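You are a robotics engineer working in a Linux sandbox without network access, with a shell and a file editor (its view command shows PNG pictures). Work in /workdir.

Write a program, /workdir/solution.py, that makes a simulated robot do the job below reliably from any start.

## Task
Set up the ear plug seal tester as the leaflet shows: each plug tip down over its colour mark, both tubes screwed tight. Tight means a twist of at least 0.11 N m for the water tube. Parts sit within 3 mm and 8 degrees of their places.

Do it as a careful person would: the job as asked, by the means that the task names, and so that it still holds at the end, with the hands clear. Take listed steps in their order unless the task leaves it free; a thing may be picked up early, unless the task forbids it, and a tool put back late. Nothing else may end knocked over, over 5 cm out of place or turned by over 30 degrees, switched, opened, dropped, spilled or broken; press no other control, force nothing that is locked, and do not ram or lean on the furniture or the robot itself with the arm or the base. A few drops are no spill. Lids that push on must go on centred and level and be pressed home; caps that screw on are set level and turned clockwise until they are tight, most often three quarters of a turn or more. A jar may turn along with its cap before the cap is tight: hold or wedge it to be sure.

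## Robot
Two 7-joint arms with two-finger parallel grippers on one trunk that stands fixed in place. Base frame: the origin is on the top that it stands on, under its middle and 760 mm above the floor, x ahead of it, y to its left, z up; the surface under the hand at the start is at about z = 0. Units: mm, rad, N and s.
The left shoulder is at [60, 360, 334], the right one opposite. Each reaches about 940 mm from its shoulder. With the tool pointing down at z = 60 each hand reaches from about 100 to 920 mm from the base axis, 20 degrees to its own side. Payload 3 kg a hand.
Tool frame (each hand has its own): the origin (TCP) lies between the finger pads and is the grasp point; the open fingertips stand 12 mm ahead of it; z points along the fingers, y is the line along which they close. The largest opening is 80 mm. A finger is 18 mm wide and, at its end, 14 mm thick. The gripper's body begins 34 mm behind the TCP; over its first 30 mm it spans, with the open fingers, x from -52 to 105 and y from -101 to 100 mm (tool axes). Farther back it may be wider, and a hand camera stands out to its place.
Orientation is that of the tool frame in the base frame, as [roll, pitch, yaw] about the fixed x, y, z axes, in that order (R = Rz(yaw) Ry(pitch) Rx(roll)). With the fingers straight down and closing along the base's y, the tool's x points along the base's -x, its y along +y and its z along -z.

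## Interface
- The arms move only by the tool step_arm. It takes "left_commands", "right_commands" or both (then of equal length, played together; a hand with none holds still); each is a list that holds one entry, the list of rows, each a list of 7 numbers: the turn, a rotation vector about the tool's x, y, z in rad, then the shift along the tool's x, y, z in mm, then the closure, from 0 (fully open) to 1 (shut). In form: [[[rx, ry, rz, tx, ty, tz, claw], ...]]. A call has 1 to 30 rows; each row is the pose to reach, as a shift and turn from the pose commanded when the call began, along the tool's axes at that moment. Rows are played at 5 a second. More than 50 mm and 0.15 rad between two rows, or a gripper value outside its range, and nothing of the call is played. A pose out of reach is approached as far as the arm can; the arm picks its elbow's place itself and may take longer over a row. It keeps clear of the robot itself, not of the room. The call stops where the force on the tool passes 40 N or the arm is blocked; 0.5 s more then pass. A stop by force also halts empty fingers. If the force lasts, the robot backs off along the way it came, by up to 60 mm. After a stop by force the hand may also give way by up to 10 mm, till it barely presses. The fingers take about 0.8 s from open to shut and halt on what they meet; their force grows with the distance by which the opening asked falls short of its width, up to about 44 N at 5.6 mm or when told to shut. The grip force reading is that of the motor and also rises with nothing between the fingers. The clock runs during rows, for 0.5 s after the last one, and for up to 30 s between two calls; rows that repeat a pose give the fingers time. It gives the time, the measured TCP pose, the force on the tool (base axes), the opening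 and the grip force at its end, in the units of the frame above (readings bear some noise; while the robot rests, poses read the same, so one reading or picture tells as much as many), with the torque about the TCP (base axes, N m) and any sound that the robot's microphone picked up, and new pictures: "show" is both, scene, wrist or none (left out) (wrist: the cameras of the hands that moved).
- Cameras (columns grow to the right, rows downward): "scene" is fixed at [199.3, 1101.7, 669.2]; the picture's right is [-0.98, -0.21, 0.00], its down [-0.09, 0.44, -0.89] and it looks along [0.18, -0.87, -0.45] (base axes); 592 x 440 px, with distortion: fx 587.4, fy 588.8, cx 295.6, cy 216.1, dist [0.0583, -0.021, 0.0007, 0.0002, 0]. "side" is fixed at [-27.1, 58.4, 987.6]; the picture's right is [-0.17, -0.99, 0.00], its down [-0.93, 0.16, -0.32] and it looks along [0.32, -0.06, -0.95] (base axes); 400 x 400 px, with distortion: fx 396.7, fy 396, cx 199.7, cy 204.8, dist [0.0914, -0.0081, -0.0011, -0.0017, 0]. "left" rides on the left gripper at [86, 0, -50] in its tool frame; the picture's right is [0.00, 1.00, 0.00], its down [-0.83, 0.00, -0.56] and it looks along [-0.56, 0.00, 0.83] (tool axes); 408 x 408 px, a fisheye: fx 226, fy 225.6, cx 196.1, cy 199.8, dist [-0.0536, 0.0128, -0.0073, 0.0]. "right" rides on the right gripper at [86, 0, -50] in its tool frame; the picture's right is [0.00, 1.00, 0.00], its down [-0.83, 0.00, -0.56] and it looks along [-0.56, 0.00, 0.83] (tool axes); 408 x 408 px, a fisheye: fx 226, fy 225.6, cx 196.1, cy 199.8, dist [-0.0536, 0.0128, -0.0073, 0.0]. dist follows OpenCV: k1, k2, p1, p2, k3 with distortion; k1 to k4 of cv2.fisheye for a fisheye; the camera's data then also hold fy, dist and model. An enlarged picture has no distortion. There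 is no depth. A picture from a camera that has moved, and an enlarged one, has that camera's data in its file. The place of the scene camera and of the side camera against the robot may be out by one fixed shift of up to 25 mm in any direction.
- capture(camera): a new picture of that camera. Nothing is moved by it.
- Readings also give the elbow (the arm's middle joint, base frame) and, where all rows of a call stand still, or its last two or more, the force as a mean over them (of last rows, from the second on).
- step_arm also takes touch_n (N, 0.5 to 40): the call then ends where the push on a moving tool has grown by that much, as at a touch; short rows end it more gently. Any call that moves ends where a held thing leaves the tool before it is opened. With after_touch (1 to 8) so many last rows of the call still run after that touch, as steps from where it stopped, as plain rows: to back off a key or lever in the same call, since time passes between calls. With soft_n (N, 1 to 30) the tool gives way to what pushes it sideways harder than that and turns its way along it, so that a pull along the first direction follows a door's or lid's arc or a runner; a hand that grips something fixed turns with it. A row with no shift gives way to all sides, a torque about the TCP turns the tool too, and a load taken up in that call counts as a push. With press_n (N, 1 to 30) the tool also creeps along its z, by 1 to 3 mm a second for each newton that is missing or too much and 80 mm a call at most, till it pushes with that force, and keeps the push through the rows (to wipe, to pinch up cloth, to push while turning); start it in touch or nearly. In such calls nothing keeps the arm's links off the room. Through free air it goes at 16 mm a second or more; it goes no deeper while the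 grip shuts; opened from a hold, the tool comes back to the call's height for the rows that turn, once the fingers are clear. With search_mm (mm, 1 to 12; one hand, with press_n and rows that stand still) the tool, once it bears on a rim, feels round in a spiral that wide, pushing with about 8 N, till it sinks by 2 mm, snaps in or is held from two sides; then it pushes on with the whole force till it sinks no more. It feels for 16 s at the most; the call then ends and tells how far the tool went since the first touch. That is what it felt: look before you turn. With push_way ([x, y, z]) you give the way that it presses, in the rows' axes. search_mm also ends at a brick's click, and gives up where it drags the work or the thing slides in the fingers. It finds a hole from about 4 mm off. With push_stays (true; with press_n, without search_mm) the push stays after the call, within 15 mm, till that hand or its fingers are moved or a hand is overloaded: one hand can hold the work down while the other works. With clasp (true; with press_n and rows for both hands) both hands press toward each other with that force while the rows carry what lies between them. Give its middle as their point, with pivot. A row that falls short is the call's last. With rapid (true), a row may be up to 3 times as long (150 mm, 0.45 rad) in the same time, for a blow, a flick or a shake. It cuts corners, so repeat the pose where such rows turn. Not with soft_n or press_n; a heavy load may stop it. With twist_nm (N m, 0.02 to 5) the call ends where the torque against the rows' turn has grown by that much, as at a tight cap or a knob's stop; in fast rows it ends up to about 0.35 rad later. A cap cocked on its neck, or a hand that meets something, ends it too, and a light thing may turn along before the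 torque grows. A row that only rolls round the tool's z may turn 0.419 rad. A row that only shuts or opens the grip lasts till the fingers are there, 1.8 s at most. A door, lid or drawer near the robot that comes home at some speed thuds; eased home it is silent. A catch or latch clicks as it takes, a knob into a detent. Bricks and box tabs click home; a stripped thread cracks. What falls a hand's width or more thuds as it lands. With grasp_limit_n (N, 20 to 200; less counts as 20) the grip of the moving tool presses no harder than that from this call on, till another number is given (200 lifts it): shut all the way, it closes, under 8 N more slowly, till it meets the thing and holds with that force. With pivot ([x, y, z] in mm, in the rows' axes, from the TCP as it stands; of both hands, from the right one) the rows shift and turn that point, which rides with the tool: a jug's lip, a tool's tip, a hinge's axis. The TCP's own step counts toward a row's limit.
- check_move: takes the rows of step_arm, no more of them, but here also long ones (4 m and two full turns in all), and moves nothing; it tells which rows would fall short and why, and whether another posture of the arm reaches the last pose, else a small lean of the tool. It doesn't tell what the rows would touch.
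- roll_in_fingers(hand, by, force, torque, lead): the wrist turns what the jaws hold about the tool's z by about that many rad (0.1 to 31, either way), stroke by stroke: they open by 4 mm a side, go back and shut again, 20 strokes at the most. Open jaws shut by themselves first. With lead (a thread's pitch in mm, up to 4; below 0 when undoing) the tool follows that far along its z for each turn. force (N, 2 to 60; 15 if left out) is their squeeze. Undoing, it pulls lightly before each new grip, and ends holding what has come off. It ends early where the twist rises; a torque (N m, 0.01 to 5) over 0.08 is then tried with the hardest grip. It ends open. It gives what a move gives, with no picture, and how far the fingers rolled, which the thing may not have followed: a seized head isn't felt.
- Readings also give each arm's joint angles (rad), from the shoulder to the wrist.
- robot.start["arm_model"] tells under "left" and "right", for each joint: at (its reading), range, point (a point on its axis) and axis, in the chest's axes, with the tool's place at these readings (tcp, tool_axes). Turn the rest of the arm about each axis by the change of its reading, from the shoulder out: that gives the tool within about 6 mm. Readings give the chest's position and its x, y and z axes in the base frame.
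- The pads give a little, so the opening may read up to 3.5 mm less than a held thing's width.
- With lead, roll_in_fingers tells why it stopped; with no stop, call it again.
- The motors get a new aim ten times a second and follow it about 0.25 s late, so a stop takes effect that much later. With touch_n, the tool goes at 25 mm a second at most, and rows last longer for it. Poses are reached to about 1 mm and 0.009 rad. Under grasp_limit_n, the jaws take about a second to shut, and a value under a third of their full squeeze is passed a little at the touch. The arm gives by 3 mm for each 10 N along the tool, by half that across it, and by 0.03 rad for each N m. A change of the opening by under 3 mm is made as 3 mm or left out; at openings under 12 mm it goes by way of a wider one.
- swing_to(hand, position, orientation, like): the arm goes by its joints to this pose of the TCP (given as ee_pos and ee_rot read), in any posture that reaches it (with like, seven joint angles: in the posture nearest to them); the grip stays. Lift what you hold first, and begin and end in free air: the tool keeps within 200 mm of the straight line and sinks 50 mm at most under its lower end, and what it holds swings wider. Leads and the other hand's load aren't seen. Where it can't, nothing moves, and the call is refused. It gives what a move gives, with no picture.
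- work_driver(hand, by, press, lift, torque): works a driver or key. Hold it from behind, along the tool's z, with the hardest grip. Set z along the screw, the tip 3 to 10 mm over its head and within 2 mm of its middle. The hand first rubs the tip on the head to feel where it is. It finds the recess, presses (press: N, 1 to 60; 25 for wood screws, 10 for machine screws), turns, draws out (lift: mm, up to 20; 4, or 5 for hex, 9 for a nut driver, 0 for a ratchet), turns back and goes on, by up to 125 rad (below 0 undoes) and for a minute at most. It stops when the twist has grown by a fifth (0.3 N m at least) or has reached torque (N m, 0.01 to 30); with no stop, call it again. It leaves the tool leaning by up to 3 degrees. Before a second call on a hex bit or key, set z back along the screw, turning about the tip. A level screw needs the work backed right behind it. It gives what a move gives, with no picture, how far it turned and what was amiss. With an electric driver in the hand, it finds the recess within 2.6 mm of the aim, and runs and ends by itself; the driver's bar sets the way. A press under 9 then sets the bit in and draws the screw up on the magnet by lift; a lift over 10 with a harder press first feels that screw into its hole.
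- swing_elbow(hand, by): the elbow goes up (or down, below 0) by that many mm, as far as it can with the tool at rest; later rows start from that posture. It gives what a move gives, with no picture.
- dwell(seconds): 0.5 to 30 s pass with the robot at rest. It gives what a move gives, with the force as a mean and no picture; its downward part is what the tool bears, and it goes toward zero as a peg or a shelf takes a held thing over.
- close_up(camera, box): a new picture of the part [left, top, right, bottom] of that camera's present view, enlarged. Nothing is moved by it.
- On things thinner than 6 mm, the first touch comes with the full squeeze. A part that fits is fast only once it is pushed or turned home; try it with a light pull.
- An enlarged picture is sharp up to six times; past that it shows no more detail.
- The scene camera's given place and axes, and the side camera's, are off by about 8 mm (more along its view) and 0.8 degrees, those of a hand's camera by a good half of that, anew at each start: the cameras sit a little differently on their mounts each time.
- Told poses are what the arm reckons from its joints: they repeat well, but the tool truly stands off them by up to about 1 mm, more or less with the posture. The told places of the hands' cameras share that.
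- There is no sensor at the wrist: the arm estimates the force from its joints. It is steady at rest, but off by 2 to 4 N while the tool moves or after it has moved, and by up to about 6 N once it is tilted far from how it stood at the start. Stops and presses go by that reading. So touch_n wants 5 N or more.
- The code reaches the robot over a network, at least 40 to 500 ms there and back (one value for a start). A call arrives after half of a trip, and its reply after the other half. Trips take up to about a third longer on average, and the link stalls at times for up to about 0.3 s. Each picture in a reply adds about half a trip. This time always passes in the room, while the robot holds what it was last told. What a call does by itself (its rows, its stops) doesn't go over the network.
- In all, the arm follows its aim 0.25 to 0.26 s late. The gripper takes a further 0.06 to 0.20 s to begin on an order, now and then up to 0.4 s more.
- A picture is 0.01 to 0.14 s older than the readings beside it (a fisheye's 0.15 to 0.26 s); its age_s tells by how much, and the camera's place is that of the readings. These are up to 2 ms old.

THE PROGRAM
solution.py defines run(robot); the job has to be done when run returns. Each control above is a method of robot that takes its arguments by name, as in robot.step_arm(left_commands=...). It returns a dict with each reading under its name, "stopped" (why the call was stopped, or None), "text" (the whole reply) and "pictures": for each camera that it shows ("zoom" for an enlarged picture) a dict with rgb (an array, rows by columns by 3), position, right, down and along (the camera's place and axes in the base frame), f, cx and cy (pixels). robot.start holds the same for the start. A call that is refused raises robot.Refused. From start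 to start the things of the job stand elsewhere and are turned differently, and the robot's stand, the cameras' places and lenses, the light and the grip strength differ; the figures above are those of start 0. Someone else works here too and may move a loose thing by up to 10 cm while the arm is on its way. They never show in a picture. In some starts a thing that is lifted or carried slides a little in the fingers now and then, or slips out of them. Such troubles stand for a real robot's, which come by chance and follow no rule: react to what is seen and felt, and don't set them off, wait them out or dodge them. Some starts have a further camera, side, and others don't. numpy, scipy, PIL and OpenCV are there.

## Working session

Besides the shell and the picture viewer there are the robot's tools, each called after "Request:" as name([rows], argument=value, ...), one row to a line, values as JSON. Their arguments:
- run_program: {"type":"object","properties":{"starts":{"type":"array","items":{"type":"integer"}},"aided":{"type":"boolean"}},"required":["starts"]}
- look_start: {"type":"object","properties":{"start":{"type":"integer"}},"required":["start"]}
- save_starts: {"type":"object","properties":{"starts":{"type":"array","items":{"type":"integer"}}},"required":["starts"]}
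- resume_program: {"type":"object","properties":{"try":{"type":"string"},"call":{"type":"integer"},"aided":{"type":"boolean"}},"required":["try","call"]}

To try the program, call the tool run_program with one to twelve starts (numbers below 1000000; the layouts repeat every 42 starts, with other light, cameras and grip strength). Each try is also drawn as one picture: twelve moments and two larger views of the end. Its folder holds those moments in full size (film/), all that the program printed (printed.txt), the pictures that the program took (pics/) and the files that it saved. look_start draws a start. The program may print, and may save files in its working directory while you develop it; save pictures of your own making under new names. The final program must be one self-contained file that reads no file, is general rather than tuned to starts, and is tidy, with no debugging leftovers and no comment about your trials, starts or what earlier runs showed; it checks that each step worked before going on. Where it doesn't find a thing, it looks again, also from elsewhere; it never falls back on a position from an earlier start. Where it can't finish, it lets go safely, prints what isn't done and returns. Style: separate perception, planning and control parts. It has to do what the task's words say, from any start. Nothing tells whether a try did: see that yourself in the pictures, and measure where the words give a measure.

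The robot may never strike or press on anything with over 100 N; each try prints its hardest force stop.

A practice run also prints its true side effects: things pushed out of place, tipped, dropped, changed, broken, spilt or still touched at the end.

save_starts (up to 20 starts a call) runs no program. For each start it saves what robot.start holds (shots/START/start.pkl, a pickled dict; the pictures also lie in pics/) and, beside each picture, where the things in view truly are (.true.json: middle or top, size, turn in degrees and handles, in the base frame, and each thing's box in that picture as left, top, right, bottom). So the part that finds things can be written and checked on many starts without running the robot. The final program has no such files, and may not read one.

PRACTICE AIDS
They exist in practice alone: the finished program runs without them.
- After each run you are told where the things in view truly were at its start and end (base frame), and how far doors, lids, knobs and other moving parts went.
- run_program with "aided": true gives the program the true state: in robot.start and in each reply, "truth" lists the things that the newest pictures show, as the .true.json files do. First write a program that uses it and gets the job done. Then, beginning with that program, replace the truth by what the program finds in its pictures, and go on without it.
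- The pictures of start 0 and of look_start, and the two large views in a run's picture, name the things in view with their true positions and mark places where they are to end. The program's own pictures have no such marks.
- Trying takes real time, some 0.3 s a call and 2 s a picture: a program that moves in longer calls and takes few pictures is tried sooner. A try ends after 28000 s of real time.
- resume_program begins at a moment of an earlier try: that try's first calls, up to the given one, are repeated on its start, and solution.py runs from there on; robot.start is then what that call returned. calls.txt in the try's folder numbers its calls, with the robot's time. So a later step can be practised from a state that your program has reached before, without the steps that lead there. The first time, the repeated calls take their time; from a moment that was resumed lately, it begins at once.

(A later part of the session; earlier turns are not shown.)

```bash
cd /workdir/dev && cat src/00_head.py src/05_solid.py src/10_shapes.py src/15_seats.py src/20_edges.py
```

```text
"""Sets up the ear plug seal tester: cups, deck, ear canals, plugs and water tubes, in that order.

Units are mm, rad, N and s. A pose is a 4 x 4 matrix in the base frame unless it is named otherwise.
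"""
import collections
import functools
import heapq
import itertools
from dataclasses import dataclass

import cv2
import numpy as np
from numpy.lib.stride_tricks import sliding_window_view
from scipy.optimize import least_squares
from scipy.spatial.transform import Rotation

# ======================================================================================
# Geometry
# ======================================================================================

X, Y, Z = np.eye(3)


def norm(v):
    return np.linalg.norm(v, axis=-1)


def unit(v):
    return v / np.maximum(norm(v), 1e-12)[..., None]


def turn(axis, angle, centre=(0.0, 0.0, 0.0)):
    """The pose (or poses, for many angles) that turns about an axis through a centre."""
    angle = np.asarray(angle, float)[..., None, None]
    cross = np.cross(np.eye(3), axis)
    out = np.tile(np.eye(4), angle.shape[:-2] + (1, 1))
    out[..., :3, :3] += np.sin(angle) * cross + (1 - np.cos(angle)) * (cross @ cross)
    out[..., :3, 3] = centre - out[..., :3, :3] @ centre
    return out


def shift(offset):
    offset = np.asarray(offset, float)
    out = np.tile(np.eye(4), offset.shape[:-1] + (1, 1))
    out[..., :3, 3] = offset
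    return out


def from_step(step):
    """The pose given by a rotation vector and a shift, six numbers in all."""
    out = shift(step[3:6])
    out[:3, :3] = cv2.Rodrigues(np.array(step[:3], float))[0]
    return out


def to_step(pose):
    return np.r_[Rotation.from_matrix(pose[:3, :3]).as_rotvec(), pose[:3, 3]]


def inverse(pose):
    return np.linalg.inv(pose)


def apply(pose, points):
    """Points (n, 3) carried by a pose, or by each of many poses."""
    return points @ np.swapaxes(pose[..., :3, :3], -1, -2) + pose[..., None, :3, 3]


def spot(pose, point=(0.0, 0.0, 0.0)):
    """Where one point of a posed frame lies."""
    return pose[..., :3, :3] @ np.asarray(point, float) + pose[..., :3, 3]


def angle_between(a, b):
    return np.arccos(np.clip(np.sum(unit(a) * unit(b), -1), -1, 1))


def swing(a, b, centre=(0.0, 0.0, 0.0)):
    """The least turn that takes direction a to direction b."""
    axis = np.cross(a, b)
    if norm(axis) < 1e-9:
        axis = np.cross(a, X if abs(a[0]) < 0.9 else Y)
    return turn(unit(axis), angle_between(a, b), centre)


def along(origin, axis):
    """A pose at an origin whose z is the given axis."""
    return shift(origin) @ swing(Z, unit(np.asarray(axis, float)))


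def heading(angle):
    return np.stack([np.cos(angle), np.sin(angle), np.zeros_like(angle, float)], -1)


def around(count):
    return np.linspace(-np.pi, np.pi, count, endpoint=False)


DOWN = turn(Y, np.pi)


def surface_distance(local, half, rounded):
    """The signed distance of points from a box or cylinder, given in its own frame."""
    (x, y, z), (a, b, c) = np.moveaxis(np.abs(local), -1, 0), np.moveaxis(half, -1, 0)
    x, y, z = np.sqrt(x * x + rounded * y * y) - a, y - b - 1e6 * rounded, z - c
    outside = np.sqrt(np.maximum(x, 0) ** 2 + np.maximum(y, 0) ** 2 + np.maximum(z, 0) ** 2)
    return outside + np.minimum(np.maximum(np.maximum(x, y), z), 0)


@functools.cache
def surface_points(half, rounded, spacing):
    """Points along a box's edges, or over a cylinder's wall."""
    marks = [np.linspace(-h, h, int(np.ceil(2 * h / spacing)) + 1) for h in half]
    if rounded:
        ring = half[0] * heading(around(max(8, 3 * len(marks[0]))))
        return np.concatenate([ring + z * Z for z in marks[2]])
    grid = np.stack(np.meshgrid(*marks), -1).reshape(-1, 3)
    return grid[np.isclose(np.abs(grid), half).sum(1) >= 2]


class Solid:
    """A box, or with `rounded` an upright cylinder, grown by `pad` on all sides."""

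    def __init__(self, pose, half, rounded=False, pad=0.0, spacing=11.0):
        self.pose, self.half = pose, np.asarray(half, float)
        self.rounded, self.pad, self.spacing = rounded, pad, spacing

    def moved(self, pose):
        return Solid(pose @ self.pose, self.half, self.rounded, self.pad, self.spacing)

    def padded(self, pad):
        return Solid(self.pose, self.half, self.rounded, self.pad + pad, self.spacing)

    def local(self, points):
        return (points - self.pose[:3, 3]) @ self.pose[:3, :3]

    def distance(self, points):
        return surface_distance(self.local(points), self.half, self.rounded) - self.pad

    def cuts(self, eye, points):
        """Whether the solid stands in the line of sight from the eye to each point."""
        start = self.local(points)
        way = self.local(eye) - start + 1e-9
        enter, leave = 0.0, 1.0
        for i in range(2 * self.rounded, 3):
            middle, spread = -start[..., i] / way[..., i], self.half[i] / np.abs(way[..., i])
            enter, leave = np.maximum(enter, middle - spread), np.minimum(leave, middle + spread)
        if self.rounded:
            (x, y, _), (dx, dy, _) = np.moveaxis(start, -1, 0), np.moveaxis(way, -1, 0)
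            run = dx * dx + dy * dy
            middle = -(x * dx + y * dy) / run
            spread = np.sqrt(np.maximum(middle ** 2 - (x * x + y * y - self.half[0] ** 2) / run, 0))
            enter, leave = np.maximum(enter, middle - spread), np.minimum(leave, middle + spread)
        return enter < leave

    def points(self):
        return apply(self.pose, surface_points(tuple(self.half), self.rounded, self.spacing))


def block(x, y, z, **options):
    """The box that spans the given ranges."""
    span = np.sort(np.array([x, y, z], float))
    return Solid(shift(span.mean(1)), np.ptp(span, axis=1) / 2, **options)


def drum(radius, z, centre=(0.0, 0.0), **options):
    return Solid(shift([*centre, np.mean(z)]), [radius, radius, np.ptp(z) / 2], True, **options)


# ======================================================================================
# The parts of the tester
# ======================================================================================

def circle(radius, z, centre=(0.0, 0.0), count=32, printed=False):
    """Edge samples of a level circle: point, tangent and, for a printed line, the way it faces."""
    out = heading(around(count))
    return np.stack([np.array([*centre, z]) + radius * out, np.cross(Z, out), printed * out], 1)


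def oblong(half, corner, z, spacing, centre=(0.0, 0.0)):
    """Edge samples of the straight sides of a level rectangle with rounded corners."""
    samples = []
    for out, run, (offset, length) in ((X, Y, half), (-X, Y, half), (Y, X, half[::-1]), (-Y, X, half[::-1])):
        for way in np.linspace(corner - length, length - corner, 1 + int(2 * (length - corner) / spacing)):
            samples.append([np.array([*centre, z]) + offset * out + way * run, run, 0 * out])
    return np.array(samples)


def wall(low, high, count, centre=(0.0, 0.0)):
    """Samples of the two outlines of a cone between two (z, radius) pairs: centre, radius, slope, side."""
    slope = (high[1] - low[1]) / (high[0] - low[0])
    levels = np.linspace(low, high, 2 * count + 1)[1::2]
    return np.array([[*centre, z, radius, slope, side] for z, radius in levels for side in (-1, 1)])


def dots(radius, z, centre=(0.0, 0.0), count=8):
    return circle(radius, z, centre, count)[:, 0]


class Shape:
    """A kind of part as the cameras see it. Its frame's origin is under its middle and z points up."""

    def __init__(self, name, rims, walls, opaque, colours, solids, grain, lying_tilt=90.0):
        self.name, self.rims, self.walls = name, np.concatenate(rims), np.concatenate(walls)
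        self.opaque, self.solids, self.grain, self.lying_tilt = opaque, solids, grain, lying_tilt
        self.colours = {colour: np.concatenate(points) for colour, points in colours.items()}
        self.surface = np.concatenate([solid.points() for solid in solids])
        self.height = self.surface[:, 2].max()
        self.middle = self.height / 2 * Z
        self.radius = norm(self.surface[:, :2]).max()
        self.is_line = np.r_[self.rims[:, 2].any(1), np.zeros(len(self.walls), bool)]
        self.is_round = all(solid.rounded for solid in solids)

    def edges(self, eye):
        """Points and tangents of the edges, and how plainly each shows from the eye (or from many eyes)."""
        eye = eye[..., None, :]
        centre, (radius, slope, side) = self.walls[:, :3], self.walls[:, 3:].T
        x, y, z = np.moveaxis(eye - centre, -1, 0)
        cosine = (radius + slope * z) / (np.hypot(x, y) + 1e-9)
        out = heading(np.arctan2(y, x) + side * np.arccos(np.clip(cosine, -1, 1)))
        rim, run, facing = (self.rims[:, i] + 0 * eye for i in range(3))
        points = np.concatenate([rim, centre + radius[:, None] * out], -2)
        tangents = np.concatenate([run, Z + slope[:, None] * out], -2)
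        seen = np.concatenate([np.sum(facing * (eye - rim), -1) >= 0, np.abs(cosine) < 1], -1)
        for solid in self.opaque:
            seen &= ~solid.cuts(eye, points)
        return points, tangents, seen * np.sin(angle_between(tangents, eye - points))


SEATS = [(0.0, 34.0), (0.0, -34.0)]
POSTS = [(0.0, 74.0), (0.0, -74.0)]
MARKS = [(-34.0, 34.0), (-34.0, -34.0)]
PLATE_TOP, RECESS_FLOOR, SHOULDER, PIN_TOP = 13.0, 9.0, 58.0, 76.0

STAND = Shape(
    "stand",
    rims=[oblong((45.2, 95.1), 9, 11.5, 12, (-3, 0))]
    + [circle(5.9, PLATE_TOP, c, 16) for c in MARKS] + [oblong((8.1, 17.1), 3, PLATE_TOP, 4, c) for c in MARKS]
    + [circle(19.6, 11.4, c, 16) for c in SEATS] + [circle(6.5, SHOULDER - 1, c, 12) for c in POSTS],
    walls=[wall((20, 6.5), (56, 6.5), 4, c) for c in POSTS] + [wall((60, 3), (73, 3), 4, c) for c in POSTS],
    opaque=[drum(r, (0, z), c) for c in POSTS for r, z in ((6.3, SHOULDER - 1.2), (2.8, PIN_TOP - 1))],
    colours={"white": [dots(2, PLATE_TOP, (x, y + d), 4) for x, y in MARKS for d in (-11.5, 11.5)]},
    solids=[block((-48, 42), (-95, 95), (0, PLATE_TOP))]
    + [drum(r, (0, z), c) for c in POSTS for r, z in ((6.5, SHOULDER), (3, PIN_TOP))],
    grain=2.5)

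DECK = Shape(
    "deck",
    rims=[oblong((24.05, 86.05), 8, z, 9) for z in (0.8, 9.7)] + [circle(3.2, 10, c, 12) for c in POSTS]
    + [circle(r, z, c, 20) for c in SEATS for r, z in ((10.15, 20), (14.05, 20), (14.1, 11.2))],
    walls=[wall((11, 14.15), (19, 14.15), 2, c) for c in SEATS],
    opaque=[block((-23.95, 23.95), (-85.95, 85.95), (0.9, 9.6))] + [drum(13.9, (9, 19.9), c) for c in SEATS],
    colours={"blue": [dots(12.2, 19, c) for c in SEATS],
             "white": [dots(12, 10, (0, y), 4) for y in (-68, 0, 68)]},
    solids=[block((-24, 24), (-86, 86), (0, 10))] + [drum(14.3, (10, 20), c) for c in SEATS],
    grain=2.5)

CUP = Shape(
    "drip cup",
    rims=[circle(18, 0.1), circle(18, 40), circle(16.6, 40, count=16), circle(16.6, 3, count=16)]
    + [circle(18.1, z, count=24, printed=True) for z in (10.6, 18.6, 26.6)],
    walls=[wall((0, 18), (40, 18), 12)],
    opaque=[], colours={}, solids=[drum(18, (0, 40))], grain=1.3)

TUBE = Shape(
    "water tube",
    rims=[circle(19.35, 0.1), circle(19.3, 15.9), circle(16.95, 74), circle(14.5, 74, count=16)]
    + [circle(17.15, z, count=20, printed=True) for z in (43.8, 53.8, 63.8)],
    walls=[wall((0, 19.4), (16, 19.4), 5), wall((17, 16.9), (74, 16.9), 14)],
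    opaque=[drum(19.2, (0.2, 15.8))],
    colours={"blue": [dots(17.5, z) for z in (4, 12)]},
    solids=[drum(19.4, (0, 16)), drum(17, (16, 74))], grain=1.8, lying_tilt=92.3)

CANAL = Shape(
    "ear canal",
    rims=[circle(9.95, 0.75, count=24), circle(13, 20.1), circle(12.95, 29.4), circle(7.8, 30, count=20)],
    walls=[wall((1, 10), (20, 10), 8), wall((20, 13), (29.3, 13), 4)],
    opaque=[drum(9.9, (0.8, 21)), drum(12.9, (20.15, 29.35)), drum(12.2, (21, 29.9))],
    colours={"peach": [dots(7, 4), dots(8, 14), dots(10.5, 23), dots(10.5, 29)]},
    solids=[drum(10, (0, 20), spacing=7), drum(13, (20, 30), spacing=7)], grain=1.2, lying_tilt=82.0)


def plug_shape(colour, flanges):
    """An ear plug, tip down: its flanges, each from one (z, radius) pair to another, and its stem."""
    cores = [drum(radius - 0.15, (z, high[0] - 0.1))
             for low, high in flanges for z, radius in np.linspace(low, high, 5)[1::2]]
    return Shape(
        f"{colour} plug",
        rims=[circle(2.3, 0.1, count=12), circle(3.15, 29.3, count=16), circle(2.4, 30, count=12)]
        + [circle(radius, z, count=int(4 * radius)) for _, (z, radius) in flanges],
        walls=[wall(low, high, 3) for low, high in flanges]
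        + [wall((16, 2.7), (20, 2.7), 3), wall((20.5, 3.1), (29.3, 3.1), 5)],
        opaque=[drum(2.2, (0.2, 29.9)), drum(2.9, (20.5, 29.2))] + cores,
        colours={colour: [dots(r, z, count=4) for r, z in ((1.5, 2), (3, 8), (4.5, 12.5), (1, 19), (1.5, 28))]},
        solids=[drum(r, z, spacing=5) for r, z in ((3.2, (0, 5)), (4.6, (5, 11)), (6.2, (11, 14)), (3.2, (14, 30)))],
        grain=0.7, lying_tilt=79.0)


PLUGS = {"yellow": plug_shape("yellow", [((0.5, 2.7), (4.5, 4.2)), ((5.2, 3.6), (9.1, 5.25)), ((9.8, 4.5), (13.7, 6.2))]),
         "black": plug_shape("black", [((0.5, 2.8), (7, 4.75)), ((7.5, 4.0), (13.8, 6.2))])}


@dataclass(eq=False)
class Seat:
    """A part's place in the stand's frame, how far it goes in, how hard it is pressed, and its thread's length."""
    shape: Shape
    pose: np.ndarray
    depth: float
    force: float
    thread: float = 0.0


def leaflet_steps(mark_colours):
    """The seats in the leaflet's order, given the colour of the mark by each of the two stations."""
    return ([Seat(CUP, shift([*c, RECESS_FLOOR]), PLATE_TOP - RECESS_FLOOR, 6) for c in SEATS]
            + [Seat(DECK, shift(SHOULDER * Z), PIN_TOP - SHOULDER, 12)]
            + [Seat(CANAL, shift([*c, SHOULDER]), 20, 8) for c in SEATS]
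            + [Seat(PLUGS[colour], shift([*c, SHOULDER + 13]), 17, 8) for c, colour in zip(SEATS, mark_colours)]
            + [Seat(TUBE, shift([*c, SHOULDER + 10]), 33, 5, thread=6) for c in SEATS])


THREAD_PITCH = 2.0


# ======================================================================================
# Perception
# ======================================================================================

MOUNT = shift([86.2, 0, -50.2]) @ turn(Y, -0.598) @ turn(Z, np.pi / 2)
DIRECTIONS = 12
FAINT, LIKELY, SURE = 0.2, 0.27, 0.36


def sample(image, uv):
    flat = uv.reshape(len(uv), -1, 2).astype(np.float32)
    return cv2.remap(image, flat, None, cv2.INTER_LINEAR).reshape(uv.shape[:-1] + image.shape[2:])


def ramp(values, zero, one):
    return np.clip((values - zero) / (one - zero), 0, 1)


def remembered(method):
    """Makes a picture's method work out each of its results only once."""
    def lookup(self, *arguments):
        key = (method.__name__, *arguments)
        if key not in self.memory:
            self.memory[key] = method(self, *arguments)
        return self.memory[key]
    return lookup


class Picture:
    """A picture without distortion, its camera's pose, and the solids that may hide things in it."""

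    def __init__(self, rgb, pose, focal, centre, blinds=()):
        self.rgb, self.pose, self.focal = rgb, pose, focal
        self.centre, self.blinds = np.asarray(centre, float), list(blinds)
        self.size, self.eye, self.memory = np.array(rgb.shape[1::-1]), spot(pose), {}

    def project(self, points):
        local = (points - self.eye) @ self.pose[:3, :3]
        return self.centre + self.focal * local[..., :2] / np.maximum(local[..., 2:], 1.0)

    def on_level(self, uv, height):
        """The points at a height that are seen at the given pixels."""
        ray = (np.asarray(uv, float) - self.centre) / self.focal @ self.pose[:3, :2].T + self.pose[:3, 2]
        return self.eye + ray * ((height - self.eye[2]) / np.minimum(ray[..., 2], -1e-3))[..., None]

    def scale(self, point):
        """Pixels to a millimetre at a point."""
        return self.focal / max((point - self.eye) @ self.pose[:3, 2], 20.0)

    def shows(self, points):
        uv = self.project(points)
        seen = ((uv > 2) & (uv < self.size - 3)).all(-1)
        for blind in self.blinds:
            seen &= ~blind.cuts(self.eye, points)
        return seen

    def normals(self, points, tangents):
        return unit(self.project(points + 0.05 * tangents) - self.project(points))[..., ::-1] * [1, -1]

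    @remembered
    def slopes(self, blur):
        """Colour gradients along columns and rows, in units of the picture's grain."""
        smooth = cv2.GaussianBlur(np.sqrt(self.rgb.astype(np.float32) + 10), (0, 0), blur)
        dx, dy = (cv2.Sobel(smooth, cv2.CV_32F, i, 1 - i, scale=blur / 8) for i in (1, 0))
        grain = np.percentile(np.hypot(norm(dx[::3, ::3]), norm(dy[::3, ::3])), 30) + 0.01
        return dx / grain, dy / grain

    @remembered
    def edge_maps(self, cell):
        """For each direction: how much more of an edge each cell holds than the cells round it."""
        dx, dy = self.slopes(max(0.8, cell / 4))
        xx, xy, yy = ((a * b).sum(-1) for a, b in ((dx, dx), (dx, dy), (dy, dy)))
        strength = np.maximum(np.sqrt(np.hypot(xx - yy, 2 * xy)) - 1.0, 0)
        strength, angle = strength / (strength + 2.5), np.arctan2(2 * xy, xx - yy)
        maps = []
        for direction in np.arange(DIRECTIONS, dtype=np.float32) * np.float32(2 * np.pi / DIRECTIONS):
            edge = cv2.dilate(strength * ramp(np.cos(angle - direction), 0.55, 0.92), np.ones((cell | 1,) * 2))
            edge = cv2.GaussianBlur(edge[::cell, ::cell], (0, 0), 0.6)
            maps.append(edge - cv2.blur(edge, (15, 15)))
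        return np.array(maps)

    @remembered
    def colours(self):
        """How well each pixel has each of the parts' colours, from 0 to 1."""
        red, green, blue = np.moveaxis(np.log(cv2.GaussianBlur(self.rgb.astype(np.float32), (0, 0), 1.0) + 6), -1, 0)
        usual = np.log(np.float32(min(np.median(self.rgb[..., 1]), 110) + 6))
        grey = ramp(np.abs(red - blue), 0.32, 0.2)
        return {"blue": ramp(blue - red, 0.5, 0.75),
                "yellow": ramp(green - blue, 0.4, 0.7),
                "peach": ramp(red - green, 0.03, 0.09) * ramp(green - blue, 0.45, 0.33) * ramp(red - usual, 0, 0.25),
                "black": grey * ramp(green - usual, -0.1, -0.35),
                "white": grey * ramp(green - usual, -0.05, 0.2)}

    def has_colour(self, name, point, reach):
        """Whether a colour shows anywhere within reach (mm) of a point."""
        span = reach * self.scale(point)
        (left, top), (right, bottom) = np.maximum(self.project(point) + [[-span], [span]], 0).astype(int)
        return (self.colours()[name][top:bottom, left:right] > 0.5).sum() > 20 * self.scale(point) ** 2

    def match(self, points, tangents, is_line, reach):
        """For points on a model's edges: the nearest strong image edges or dark lines, their normals and weights."""
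        uv, normal = self.project(points), self.normals(points, tangents)
        steps = np.arange(-np.ceil(reach) - 1, np.ceil(reach) + 1.1, 0.5)
        dx, dy = (sample(g, uv[:, None] + steps[:, None] * normal[:, None]) for g in self.slopes(1.0))
        for slope in (dx, dy):
            slope[is_line] = 3 * np.gradient(slope[is_line], axis=1)
        nx, ny = normal.T[:, :, None, None]
        across = norm(np.maximum(dx * nx + dy * ny, np.where(is_line, 0, -np.inf)[:, None, None]))
        astray = norm(dy * nx - dx * ny)
        strength = np.maximum(across - 1.5 * astray - 0.7, 0)[:, 1:-1]
        before, here, after = across[:, :-2], across[:, 1:-1], across[:, 2:]
        merit = np.log1p(strength) * (here >= before) * (here > after) * np.exp(-0.7 * (steps[1:-1] / reach) ** 2)
        best = np.arange(len(uv)), merit.argmax(1)
        peak = 0.25 * (after - before)[best] / np.maximum((2 * here - before - after)[best], 1e-6)
        weight = (strength / (strength + 2.0))[best] * (merit[best] > 0)
        return uv + (steps[1:-1][best[1]] + np.clip(peak, -0.5, 0.5))[:, None] * normal, normal, weight


class Match:
    """A posed shape's edges, each paired with an edge of a picture that lies within reach (mm)."""

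    def __init__(self, shape, pose, picture, reach):
        points, tangents, plain = shape.edges(spot(inverse(pose), picture.eye))
        seen = (plain > 0.2) & picture.shows(apply(pose, points))
        self.picture, self.points, self.plain = picture, points[seen], plain[seen]
        self.share = self.plain.sum() / plain.sum()
        self.reach = max(1.5, reach * picture.scale(spot(pose, shape.middle)))
        self.targets, self.normals, self.weights = np.zeros((0, 2)), np.zeros((0, 2)), np.zeros(0)
        if seen.any():
            self.targets, self.normals, strength = picture.match(
                apply(pose, self.points), tangents[seen] @ pose[:3, :3].T, shape.is_line[seen], self.reach)
            self.weights = strength * self.plain

    def errors(self, pose):
        return np.sum((self.picture.project(apply(pose, self.points)) - self.targets) * self.normals, 1)

    def trust(self, errors):
        return self.weights / (1 + (errors / (0.7 * self.reach)) ** 2) ** 2


def refine(matches, poses_of, values, doubt):
    """Gauss-Newton steps on the values that give each match's pose; doubt is how far from 0 each may be."""
    def errors(values):
        return [match.errors(pose) for match, pose in zip(matches, poses_of(values))]

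    base = np.concatenate(errors(values))
    jacobian = np.stack([(np.concatenate(errors(values + d)) - base) / 1e-4 for d in 1e-4 * np.eye(len(values))], 1)
    prior = 4 / np.square(doubt)
    for _ in range(3):
        residuals = errors(values)
        trust = np.concatenate([match.trust(r) for match, r in zip(matches, residuals)])
        values = values - np.linalg.solve(jacobian.T @ (jacobian * trust[:, None]) + np.diag(prior),
                                          jacobian.T @ (trust * np.concatenate(residuals)) + prior * values)
    return values


LOOSE = np.array([0.3, 0.3, 0.3, 10, 10, 6])
LEVEL = np.array([0.004, 0.004, 0.3, 10, 10, 0.4])


def fit(shape, pose, pictures, doubt=LOOSE, axes=np.eye(4)):
    """Moves a pose till the shape's edges lie on the pictures'; doubt is for turns and shifts in the axes."""
    frame = shift(spot(pose, shape.middle) - spot(axes)) @ axes
    rest, values = inverse(frame) @ pose, np.zeros(6)

    def poses_of(values):
        return [frame @ from_step(values) @ rest] * len(pictures)

    for reach in np.geomspace(1.6 * shape.grain, 0.45, 5):
        matches = [Match(shape, pose, picture, reach) for picture in pictures]
        values = refine(matches, poses_of, values, doubt)
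        pose = poses_of(values)[0]
    return pose


def rating(shape, pose, picture):
    """How well a picture bears out a pose, from 0 to 1, by the edges and the colours that it should show."""
    match = Match(shape, pose, picture, 0.7)
    score = match.trust(match.errors(pose)).sum() / max(match.plain.sum(), 12.0)
    for colour, points in shape.colours.items():
        points = apply(pose, points)
        points = points[picture.shows(points)]
        if len(points) and shape.is_round:
            score *= ramp(sample(picture.colours()[colour], picture.project(points)).mean(), 0.1, 0.32)
    return score


def slide(shape, poses, picture, reach):
    """Slides each pose level by up to reach (mm) to where it suits the picture; returns poses and scores."""
    middles = spot(poses, shape.middle)
    scale = picture.scale(middles[0])
    cell = max(2, round(shape.grain * scale))
    span = int(np.ceil(reach * scale / cell))
    points, tangents, weights = shape.edges(spot(inverse(poses), picture.eye))
    points = apply(poses, points)
    normals = picture.normals(points, tangents @ np.swapaxes(poses[:, :3, :3], 1, 2))
    layers = np.round(np.arctan2(normals[..., 1], normals[..., 0]) * DIRECTIONS / np.pi).astype(int) % DIRECTIONS
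    weights, maps = weights / weights.sum(1, keepdims=True), picture.edge_maps(cell)
    for colour, spots in shape.colours.items():
        points = np.concatenate([points, apply(poses, spots)], 1)
        layers = np.pad(layers, ((0, 0), (0, len(spots))), constant_values=len(maps))
        weights = np.pad(weights, ((0, 0), (0, len(spots))), constant_values=0.3 / len(spots))
        maps = np.concatenate([maps, picture.colours()[colour][None, ::cell, ::cell]])
    width = 2 * span + 1
    windows = sliding_window_view(np.pad(maps, ((0, 0), (width, width), (width, width))), (width, width), (1, 2))
    corners = np.round(picture.project(points) / cell).astype(int) + span + 1
    corners = np.clip(corners, 0, np.array(windows.shape[2:0:-1]) - 1)
    totals = np.array([weight[weight > 0] @ windows[layer[weight > 0], *corner[weight > 0].T[::-1]].reshape(-1, width ** 2)
                       for weight, layer, corner in zip(weights.astype(np.float32), layers, corners)])
    offsets = cell * (np.stack(np.divmod(totals.argmax(1), width)[::-1], 1) - span)
    return shift(picture.on_level(picture.project(middles) + offsets, middles[:, 2]) - middles) @ poses, totals.max(1)


def resting_poses(shape, quick=False):
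    """The ways in which a shape may stand, lean or lie on a level at z = 0, with its middle over the origin."""
    if shape.is_round:
        rings = [(0, 1), (22, 10), (shape.lying_tilt, 32), (180, 1)]
        if not quick:
            rings += [(11, 6), (36, 16), (56, 22), (shape.lying_tilt - 14, 28), (shape.lying_tilt + 14, 28), (160, 8)]
        poses = np.concatenate([turn(Z, around(count)) @ turn(Y, np.radians(tilt)) for tilt, count in rings])
    elif shape is DECK:
        poses = np.concatenate([turn(Z, around(48) / 2) @ lean for lean in
                                (np.eye(4), *turn(Y, [-0.25, 0.25]), *turn(X, [-0.12, 0.12]))])
    else:
        poses = turn(Z, around(96))
    lowest = apply(poses, shape.surface)[..., 2].min(1)
    return shift(-np.c_[spot(poses, shape.middle)[:, :2], lowest]) @ poses


@dataclass(eq=False)
class Part:
    shape: Shape
    pose: np.ndarray
    score: float = 1.0

    @property
    def middle(self):
        return spot(self.pose, self.shape.middle)

    @property
    def axis(self):
        return self.pose[:3, 2]

    def surface(self):
        return apply(self.pose, self.shape.surface)

    def solids(self):
        return [solid.moved(self.pose) for solid in self.shape.solids]


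def likeliest(parts):
    """The best rated of some parts; one that stands on its head has to be rated clearly better."""
    return max(parts, key=lambda part: part.score * (0.85 if part.axis[2] < -0.5 else 1))


def best_fit(shape, poses, pictures, **options):
    """Fits each of a few poses and returns the part that all the pictures bear out best."""
    fitted = [fit(shape, pose, pictures, **options) for pose in poses]
    return likeliest(Part(shape, pose, min(rating(shape, pose, picture) for picture in pictures)) for pose in fitted)


def seek(shape, poses, pictures, reach, count=3, **options):
    """The part that the pictures show within reach of one of many poses."""
    poses, scores = slide(shape, poses, pictures[-1], reach)
    return best_fit(shape, poses[np.argsort(-scores)[:count]], pictures, **options)


def calibrate(sightings, board_level):
    """The correction to a hand camera's mount, and the stand's pose, from pictures and the stand in each."""
    guess = levelled(sightings[0][1], board_level)
    pictures = [picture for picture, _ in sightings]

    def poses_of(values):
        back, stand = inverse(from_step(values[:6])), guess @ from_step(values[6:])
        return [picture.pose @ back @ inverse(picture.pose) @ stand for picture in pictures]

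    def mismatch(values):
        errors = [picture.project(apply(pose, STAND.rims[::4, 0])) - picture.project(apply(seen, STAND.rims[::4, 0]))
                  for (picture, seen), pose in zip(sightings, poses_of(values))]
        return np.r_[np.ravel(errors), values / doubt]

    doubt = np.array([0.02, 0.02, 0.02, 8, 8, 8, 0.001, 0.001, 0.2, 30, 30, 0.3])
    values = least_squares(mismatch, np.zeros(12), x_scale=doubt, loss="soft_l1").x
    for reach in (2.0, 1.2, 0.8):
        matches = [Match(STAND, pose, picture, reach) for picture, pose in zip(pictures, poses_of(values))]
        values = refine(matches, poses_of, values, doubt)
    return from_step(values[:6]), levelled(guess @ from_step(values[6:]), board_level)


def levelled(pose, height):
    """A pose set upright, with its origin at a height."""
    return shift((height - pose[2, 3]) * Z) @ swing(pose[:3, 2], Z, spot(pose)) @ pose
```

```bash
cd /workdir/dev && cat src/50_plan.py src/60_arm.py; cat lib.py lg.py ed.py
```

```text
CLUTTER = block((-300, 1000), (-800, 800), (0, 84))
TRANSIT_HEIGHT = 98.0
LEAST_STRAIN = 0.3
UPRIGHT_PRICE, LYING_PRICE = 2, 8
SIGHT_LINE = Solid(shift([55, 0, -24]) @ turn(Y, 0.72), [35, 0, 0], spacing=7)


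@dataclass(eq=False)
class Grip:
    """A way to hold a part: the tool's pose in the part's frame, the part's width there, and a cost."""
    pose: np.ndarray
    width: float
    cost: float

    @property
    def from_above(self):
        return self.pose[2, 2] < -0.999


def round_grips(shape, width, section, heights):
    """Grips across a round section of a part, from above and leaning to all degrees."""
    axis = np.outer(np.arange(*section, 0.5), Z)
    own, hand = Space([solid.moved(shift(500 * Z)) for solid in shape.solids]), hand_solids(width + 1)
    leans = np.radians([14, 26, 36, 44, 52, 60, 75, 90, 108, 128, 140])
    for lean, (rank, height), aside in itertools.product([0, *leans, *-leans], enumerate(heights), (0, 4, 7.5)):
        pose = shift([aside * np.sign(lean), 0, height]) @ turn(Y, lean) @ DOWN
        on_pads = np.clip(8.5 - np.abs(apply(inverse(pose), axis) - 3 * Z).max(1), 0, 3).sum() / 2
        if (lean or not aside) and on_pads > 11 and own.clearance(hand, shift([500 * Z]) @ pose)[0] > 0.2:
            yield Grip(pose, width, 1.5 * abs(lean) + 0.5 * bool(lean) + 0.3 * rank + 0.03 * aside
                       + 2 * ramp(on_pads, 22, 11))


def end_grips(shape):
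    """Grips on both ends of a round part that lies on its side."""
    for spin in (np.pi / 2, -np.pi / 2):
        beside = shift(shape.middle + max(shape.radius - 3, 8.5) * X) @ turn(Y, np.pi / 2) @ DOWN
        yield Grip(beside @ turn(Z, spin), shape.height, 4.5 + 3 * (shape in PLUGS.values()))


def deck_grips():
    """Grips across the deck's width and, at a price, across one of its necks."""
    for lean in np.radians([0, 14, -14, 26, -26, 38, -38]):
        raised = shift((12 * np.cos(lean) + 9 * abs(np.sin(lean)) + 1.4) * Z) @ turn(Y, lean) @ DOWN
        for y, spin in itertools.product((0, 22, -22), (np.pi / 2, -np.pi / 2)):
            yield Grip(shift(y * Y) @ turn(Z, spin) @ raised, 48, 3 * abs(lean) + 0.05 * abs(y))
        for centre, spin in itertools.product(SEATS, around(8)):
            yield Grip(shift([*centre, 10]) @ turn(Z, spin) @ raised, 28.3, 3 * abs(lean) + 3 + abs(np.sin(spin)))


SECTIONS = {CUP: [(36, (2, 40), (34, 39, 28, 10, 3))],
            TUBE: [(34, (18, 74), (61, 68, 32)), (38.8, (0, 16), (8, 3, -1))],
            CANAL: [(26, (20, 29.5), (33.3, 29, 25, 21)), (20, (1, 20), (6, 2))],
            **{plug: [(6.2, (20, 29.5), (30.5, 28, 33, 24, 20))] for plug in PLUGS.values()}}


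@functools.cache
def grips(shape):
    kinds = [deck_grips()] if shape is DECK else [end_grips(shape)] + [round_grips(shape, *s) for s in SECTIONS[shape]]
    return sorted(itertools.chain(*kinds), key=lambda grip: grip.cost)


@dataclass
class Approach:
    """A tool pose at a part, the opening that the fingers come or go with, and the posture that reaches it."""
    pose: np.ndarray
    back: float
    opening: float
    joints: np.ndarray
    cost: float

    @property
    def near(self):
        """The pose from which the hand comes in along its fingers."""
        return self.pose @ shift(-self.back * Z)


@dataclass
class Plan:
    """How one arm takes a part and where it puts it: on its seat, or somewhere to be gripped anew."""
    grip: Grip
    pick: Approach
    goal: np.ndarray
    place: Approach
    final: bool
    cost: float

    @property
    def on_tester(self):
        return self.final or self.goal[2, 3] > SHOULDER


class Planner:
    """Plans how one arm takes a part and puts it down, shunning tool poses that have failed before."""

    def __init__(self, part, chain, joints, space, shunned):
        self.part, self.chain, self.joints, self.space, self.shunned = part, chain, joints, space, shunned
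        self.tool, self.memory = chain.tool(joints), {}

    def clear_poses(self, poses, back, openings):
        """Cost, opening and pose, for the tool poses that the hand can come into and be lifted out of.

        Poses that have failed cost more. The one that the hand is about to reach costs less and needs less room.
        """
        at_hand = np.array([is_close(pose, self.tool, 70, 0.2) for pose in poses])
        for rank, opening in enumerate(openings):
            hand = hand_solids(opening)
            fits = self.space.clearance(hand, poses, 2.0) + 1.7 * at_hand > 1
            if fits.any() and opening <= 80:
                free = poses[fits]
                ways = [free @ shift(-d * Z) for d in (0, back / 2, back)] + [shift(h * Z) @ free for h in (25, 60)]
                gaps = self.space.clearance(hand, np.concatenate(ways), 8.0).reshape(len(ways), -1).min(0)
                costs = rank + ramp(gaps, 8, 1) + 0.8 * ramp(self.space.clearance([SIGHT_LINE], free), 16, 4)
                for pose, gap, cost, bonus in zip(free, gaps, costs, at_hand[fits]):
                    if gap + 1.7 * bonus > 1:
                        failures = sum(is_close(pose, other, 25, 0.6) for other in self.shunned)
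                        yield cost + 3 * failures - bonus, opening, pose

    def approach(self, poses, grip, openings, joints):
        """The best of the tool poses for a grip, with the fingers at one of the openings, or None."""
        shape, poses = self.part.shape, poses[poses[..., 2, 2] < -0.45]
        if not len(poses):
            return None
        back = 27 - apply(inverse(grip.pose), shape.surface)[:, 2].min() if shape.is_round else 40
        router, best = Router(self.chain, self.space, []), None
        for cost, opening, pose in sorted(self.clear_poses(poses, back, openings), key=lambda option: option[0]):
            if best and cost + LEAST_STRAIN >= best.cost:
                break
            posture, strain = router.posture(pose, joints) or (None, np.inf)
            if cost + strain < (best.cost if best else np.inf) and all(
                    router.can_slide(posture, shift(80 * Z) @ pose @ shift(-d * Z)) for d in (0, back)):
                best = Approach(pose, back, opening, posture, cost + strain)
        return best

    @remembered
    def pick(self, grip, skew):
        """Round parts are taken at any turn about their axis; one that is only to be laid down, also askew."""
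        part, pose, spins = self.part, self.part.pose, [0]
        if part.shape.is_round:
            leaning = np.arctan2(part.axis[1], part.axis[0]) * (angle_between(part.axis, Z) > 0.15)
            pose, spins = along(spot(pose), part.axis), leaning + around(24)
        poses = turn(Z, skew, spot(pose, spot(grip.pose) * Z)) @ pose @ turn(Z, spins) @ grip.pose
        width = grip.width / np.cos(skew) + 28 * abs(np.tan(skew))
        return self.approach(poses, grip, (width + 18, np.clip(80, width + 6, width + 8)), self.joints)

    def place(self, grip, goal, joints):
        poses = goal @ grip.pose
        poses = poses[self.space.clearance(hand_solids(grip.width - 1.5)[:4], poses, 2.0) > 0.3]
        return self.approach(poses, grip, [min(grip.width + 12, 80)], joints)

    def plan(self, goals, price, limit):
        """The cheapest plan under a limit that brings the part to one of the goals; price 0 is for its seat."""
        shape, best = self.part.shape, None
        skews = (0, 0.35, -0.35, 0.65, -0.65) if abs(self.part.axis[2]) < 0.3 and price >= LYING_PRICE else (0,)
        ways = [(price + grip.cost + 2 * bool(skew) + 2 * abs(skew), grip, skew)
                for grip in grips(shape) for skew in skews if price or grip.from_above or not shape.is_round]
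        for cost, grip, skew in sorted(ways, key=lambda way: way[0]):
            if cost + 2 * LEAST_STRAIN >= limit:
                break
            for goal in goals:
                pick = (goal[0] @ grip.pose)[2, 2] < -0.45 and self.pick(grip, skew)
                place = pick and cost + pick.cost + LEAST_STRAIN < limit and self.place(grip, goal, pick.joints)
                if place and cost + pick.cost + place.cost < limit:
                    limit = cost + pick.cost + place.cost
                    best = Plan(grip, pick, place.pose @ inverse(grip.pose), place, not price, limit)
        return best


def upright_goals(part, scene):
    """The roomiest place to either side of the stand."""
    space = Space([solid for solid in scene.solids(but=part) if solid is not scene.board[0]])
    for spots in scene.flat_spots():
        room = space.distances(spots + 5 * Z).min(0)
        if room.max() > 32:
            yield shift(spots[np.minimum(room, 60).argmax()]) @ turn(Z, around(24))


def lying_poses(shape):
    """A round shape lying over the origin with its top toward x, rolled either way."""
    poses = turn(Y, np.radians(shape.lying_tilt)) @ turn(Z, [0, np.pi]) @ shift(-shape.middle)
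    return shift(-lowest(shape.solids, poses[0]) * Z) @ poses


@functools.cache
def righting_hand(shape):
    """The room that the hand needs to take a shape, lying over the origin, so that it can be stood up."""
    upright = shift(SHOULDER * Z * (shape in PLUGS.values()))
    for grip, lying in itertools.product(grips(shape), lying_poses(shape)):
        hand = hand_solids(grip.width + 18)
        if min(lowest(hand, pose @ grip.pose) for pose in (lying, upright)) > 1.5:
            return [solid.moved(lying @ grip.pose) for solid in hand]


def lying_goals(part, scene, headings, hand):
    """To either side of the stand, poses in which the part lies free, with room for a hand."""
    shape, lying = part.shape, lying_poses(part.shape)
    space = Space([solid.padded(6 * (solid is not scene.board[0])) for solid in scene.solids(but=part)])
    room = [drum(shape.height / 2 + 20, (5, 80), spacing=20)] + hand
    for spots in scene.flat_spots():
        frames = shift(spots)[:, None] @ turn(Z, headings)
        free = space.clearance(room, frames.reshape(-1, 4, 4), 1.0).reshape(len(spots), -1) > 0
        best = np.minimum(free.mean(1), 0.7).argmax()
        if free.any():
            yield from (frames[best, free[best]] @ rest for rest in lying)


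def goal_tiers(part, seat, scene):
    """Where a part may go next, with a price; each goal is a set of poses that differ by a turn about the vertical.

    Best is its seat, then upright on the board (a plug in its canal), then lying with its top away from the robot.
    """
    shape, home = part.shape, scene.seated(seat).pose
    homes = home @ turn(Z, around(24 if shape.is_round else 2))
    yield 0, [homes]
    if not shape.is_round or (seat.thread and is_entered(part, seat, home)):
        return
    if shape in PLUGS.values():
        yield UPRIGHT_PRICE, [shift(rise * Z) @ homes for rise in (1.5, 4.5)]
    else:
        yield UPRIGHT_PRICE, upright_goals(part, scene)
    yield LYING_PRICE, lying_goals(part, scene, np.linspace(-0.8, 0.8, 7), righting_hand(shape))
    yield LYING_PRICE + 3, lying_goals(part, scene, np.linspace(-1.8, 1.8, 15), righting_hand(shape))
    yield LYING_PRICE + 9, lying_goals(part, scene, around(24), [])


def is_entered(part, seat, goal):
    """Whether a part stands in the opening of its seat, though perhaps not far in."""
    offset = spot(part.pose) - spot(goal)
    return norm(offset[:2]) < 4 and offset[2] < seat.depth and angle_between(part.axis, Z) < 0.2


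def is_home(part, goal):
    offset = part.middle - spot(goal, part.shape.middle)
    return part.score > SURE and norm(offset) < 2.6 and angle_between(part.axis, goal[:3, 2]) < 0.11


def is_close(a, b, distance, angle):
    return bool(norm(spot(a) - spot(b)) < distance and np.sum(a[:3, :3] * b[:3, :3]) > 1 + 2 * np.cos(angle))


def over_goal(goal, held, tool):
    """The tool pose nearest to a given one that brings a part, held at a pose in the tool frame, to its goal."""
    now = tool @ held.pose
    if held.shape.is_round:
        return shift(spot(goal) - spot(now)) @ swing(now[:3, 2], goal[:3, 2], spot(now)) @ tool
    return goal @ turn(Z, np.pi * (goal[:3, 0] @ now[:3, 0] < 0)) @ inverse(held.pose)


def lowest(solids, pose):
    return min(apply(pose, solid.points())[:, 2].min() - solid.pad for solid in solids)


def raised(pose, body, least):
    """A tool pose lifted by at least so much, and till all that rides on the tool is over the clutter."""
    return shift(max(least, TRANSIT_HEIGHT - lowest(body, pose)) * Z) @ pose


def viewpoint(target, distance, yaw, tilt, aside):
    """The tool pose whose camera sees a target at a distance, and at an angle aside from its axis."""
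    turned = turn(Z, yaw) @ DOWN @ turn(Y, tilt)
    return shift(target - spot(turned @ MOUNT @ turn(X, aside), distance * Z)) @ turned


# ======================================================================================
# Control
# ======================================================================================

class Setback(Exception):
    """A step has not worked out."""


class Refusal(Setback):
    """The robot has refused a call, and nothing has moved."""


class Link:
    """The connection to the robot, and its latest readings."""

    def __init__(self, robot):
        self.robot, self.readings = robot, dict(robot.start)

    def call(self, control, **arguments):
        try:
            reply = getattr(self.robot, control)(**arguments)
        except self.robot.Refused as refusal:
            raise Refusal(f"{control} was refused: {refusal}") from refusal
        self.readings.update({name: value for name, value in reply.items() if value is not None})
        return reply


class Arm:
    """One arm with its gripper and camera. What it holds is kept as a part posed in the tool frame."""

    def __init__(self, link, side):
        start = link.robot.start
        self.link, self.side, self.sign = link, side, 1 if side == "left" else -1
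        self.chain = Chain(start["arm_model"][side], shift(start["chest position"]))
        self.lens, self.mount = start["pictures"][side], MOUNT
        self.closure, self.held, self.held_gap = 0.0, None, 0.0
        postures = self.chain.postures(shift([300, 390 * self.sign, 580]) @ DOWN)
        self.rest = postures[self.chain.strain(postures).argmin()]

    def reading(self, name):
        return np.array(self.link.readings[f"{self.side}_{name}"], float)

    @property
    def pose(self):
        return from_step([*Rotation.from_euler("xyz", self.reading("ee_rot")).as_rotvec(), *self.reading("ee_pos")])

    @property
    def joints(self):
        return self.reading("joint angles")

    @property
    def gap(self):
        return float(self.reading("finger_gap"))

    def body(self):
        return hand_solids(self.gap) + (self.held.solids() if self.held else [])

    def load(self):
        """The held part, posed in the base frame."""
        return Part(self.held.shape, self.pose @ self.held.pose)

    def command(self, control, **arguments):
        """Whether a call ran to its end without being stopped."""
        stopped = self.link.call(control, **arguments)["stopped"]
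        if self.held and self.gap < 0.5 * self.held_gap:
            name, self.held = self.held.shape.name, None
            raise Setback(f"the {name} slipped out of the fingers")
        return not stopped

    def rows(self, steps):
        return {f"{self.side}_commands": [[[*map(float, step), self.closure] for step in steps]]}

    def play(self, steps, **options):
        return self.command("step_arm", **self.rows(steps), **options)

    def trace(self, poses):
        """Goes through poses that lie close together; returns whether it got there without a stop."""
        for stretch in np.array_split(poses, 1 + len(poses) // 25):
            steps = [to_step(inverse(self.pose) @ pose) for pose in stretch]
            if "fall short" in self.link.call("check_move", **self.rows(steps))["text"]:
                raise Refusal("the arm would fall short")
            if not self.play(steps):
                return False
        return True

    def move(self, pose, pace=20.0, **options):
        """Goes straight to a pose, so many mm a row; returns whether it got there without a stop."""
        step = to_step(inverse(self.pose) @ pose)
        count = int(np.clip(np.ceil(max(norm(step[:3]) / 0.1, norm(step[3:]) / pace)), 1, 28))
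        return self.play(np.outer(np.r_[1:count + 1, count, count] / count, step), **options)

    def rise(self, height, **options):
        return self.move(shift(height * Z) @ self.pose, **options)

    def swing(self, joints, pose=None):
        """Goes by the joints to a posture; where the robot will not, the tool is led along the same path."""
        pose = self.chain.tool(joints) if pose is None else pose
        try:
            return self.command("swing_to", hand=self.side, position=spot(pose).tolist(), like=joints.tolist(),
                                orientation=Rotation.from_matrix(pose[:3, :3]).as_euler("xyz").tolist())
        except Refusal:
            path = np.linspace(self.joints, joints, 2 + int(norm(joints - self.joints) / 0.04))
            return self.trace(np.r_[self.chain.tool(path[1:]), pose[None]])

    def roll_range(self):
        """How far the tool can roll about its z from where it is: back (below 0) and on."""
        sense = np.sign(self.chain.axes[6] @ self.chain.tool_at[:3, 2])
        return np.sort(sense * (self.chain.limits[6] - self.joints[6])) + [0.15, -0.2]

    def open(self, gap):
        self.closure, self.held = float(np.clip(1 - gap / 80, 0, 1)), None
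        self.play(np.zeros((2, 6)))

    def shut(self, width, force):
        """Closes the fingers; returns whether they have met a thing of the given width."""
        self.closure = 1.0
        self.play(np.zeros((2, 6)), grasp_limit_n=force)
        return abs(self.gap + 1.2 - width) < 2.6

    def hold(self, part):
        self.held, self.held_gap = Part(part.shape, inverse(self.pose) @ part.pose), self.gap

    def press(self, force, rows=8, **options):
        """Pushes straight down with a force, then takes the load off again; returns the pose under load."""
        self.play(np.zeros((rows, 6)), press_n=force, push_way=(-self.pose[2, :3]).tolist(), **options)
        loaded = self.pose
        self.rise(0.3 * np.clip(self.reading("wrist_force")[2] - 1, 0, force))
        return loaded

    def look(self, points, blinds=()):
        """An enlarged picture that takes in the given points."""
        tool, lens = self.pose, self.lens
        x, y, z = apply(inverse(tool @ self.mount), points).T
        angle = np.arctan2(np.hypot(x, y), z)
        radius = angle * np.polyval([*lens["dist"][::-1], 1], np.minimum(angle, 1.3) ** 2)
        uv = unit(np.c_[x, y]) * radius[:, None] * [lens["f"], lens["fy"]] + [lens["cx"], lens["cy"]]
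        size = np.array(lens["rgb"].shape[1::-1])
        uv = np.clip(uv, 0, size)
        half = np.maximum(np.ptp(uv, axis=0) / 2, size / 12)
        centre = np.clip((uv.min(0) + uv.max(0)) / 2, half, size - half)
        box = np.r_[centre - half, centre + half].round().astype(int).tolist()
        zoom = self.link.call("close_up", camera=self.side, box=box)["pictures"]["zoom"]
        own = [solid.moved(tool) for solid in hand_solids(self.gap)[:5]]
        return Picture(zoom["rgb"], tool @ self.mount, zoom["f"], (zoom["cx"], zoom["cy"]), own + list(blinds))

    def look_round(self, point, radius, blinds=()):
        return self.look(point + radius * heading(around(4)), blinds)

    def look_at(self, part, margin, blinds=()):
        surface = part.surface()
        return self.look(surface + margin * unit(surface - part.middle) + margin / 2 * np.sign(surface - part.middle), blinds)
import glob,pickle,os,time,sys
for _f in sorted(glob.glob('/workdir/dev/src/*.py')): exec(compile(open(_f).read(),_f,'exec'))
np.set_printoptions(precision=2,suppress=True,linewidth=170)
cv2.setNumThreads(1)
from mont import mont
def draw(pic,items,k=1,txt=''):
    im=cv2.resize(np.ascontiguousarray(pic.rgb[:,:,::-1]),None,fx=k,fy=k,interpolation=cv2.INTER_CUBIC)
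    for n,p in enumerate(items):
        m=Match(p.shape,p.pose,pic,0.7); tr=m.trust(m.errors(p.pose))/np.maximum(m.plain,1e-3)
        for u,t in zip((pic.project(apply(p.pose,m.points))+0.5)*k-0.5,tr): cv2.circle(im,(int(u[0]*16),int(u[1]*16)),16,(0,255,0) if t>0.3 else (0,0,255),-1,cv2.LINE_AA,4)
    for i,t in enumerate(txt.split('\n')): cv2.putText(im,t,(3,16+18*i),0,0.6,(0,255,255),1,cv2.LINE_AA)
    return im
def mk(e,mount=MOUNT):
    p=e['pic']; return Picture(p['rgb'],e['tool']@mount,p['f'],(p['cx'],p['cy']),[s.moved(e['tool']) for s in hand_solids(e['gap'])[:5]])
def tilt(p): return np.degrees(angle_between(p.axis,Z))
SHP={s.name:s for s in [STAND,CUP,CANAL,TUBE,DECK,*PLUGS.values()]}
def load(run): return pickle.load(open(glob.glob(f'/workdir/runs/{run}/log.pkl')[0],'rb'))
def pic(e): return Picture(cv2.imdecode(e['rgb'],1),e['pose'],e['f'],e['c'],[Solid(*b) for b in e['blinds']])
def show(run,idx,cols=4,scale=1,out='../tmp/a.png'):
    L=load(run); mont([draw(pic(L[i]),[Part(SHP[f[1]],f[2]) for f in L[i]['fits']],1,f'{i} '+' '.join('%s %.2f'%(f[0],f[3]) for f in L[i]['fits'])) for i in idx],cols,out,scale)
import sys,re,glob
run=sys.argv[1]; a=int(sys.argv[2]) if len(sys.argv)>2 else 0; b=int(sys.argv[3]) if len(sys.argv)>3 else 10**9; pat=sys.argv[4] if len(sys.argv)>4 else ''
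for f in sorted(glob.glob(f'/workdir/runs/{run}/log.txt')):
    L=open(f).read().split('\n'); out=[]
    for l in L:
        if ' SURVEY ' in l and pat!='all':
            while out and ' loc ' in out[-1]: out.pop()
        out.append(l)
    print('==',f.split('/')[-2])
    for l in out:
        m=re.match(r'\d+',l)
        if m and not a<=int(m.group())<=b: continue
        if pat and pat!='all' and not re.search(pat,l): continue
        l=re.sub(r"[',{}]",'',l); l=re.sub(r' +',' ',l).replace('[ ','[').replace(' ]',']').replace(' []','').replace('step_ ','').replace('stopped in ','').replace('the torque grew by the amount asked','TWIST').replace('grasp_limit_n','grip').replace('water ','').replace('drip ','').replace('ear canal','canal')
        if l: print(l[:200])
def sub(f, a, b, n=1):
    p = '/workdir/dev/' + (f if f.endswith('.py') else __import__('glob').glob('/workdir/dev/src/' + f + '*')[0][13:])
    s = open(p).read()
    assert s.count(a) == n, (f, s.count(a), a[:70])
    open(p, 'w').write(s.replace(a, b))
def span(f, a, z, b):
    """replace from the start of a up to (not including) z"""
    p = '/workdir/dev/' + (f if f.endswith('.py') else __import__('glob').glob('/workdir/dev/src/' + f + '*')[0][13:])
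    s = open(p).read()
    assert s.count(a) == 1, (f, s.count(a), a[:70])
    i = s.index(a); j = s.index(z, i + 1) if z else len(s)
    open(p, 'w').write(s[:i] + b + s[j:])
```

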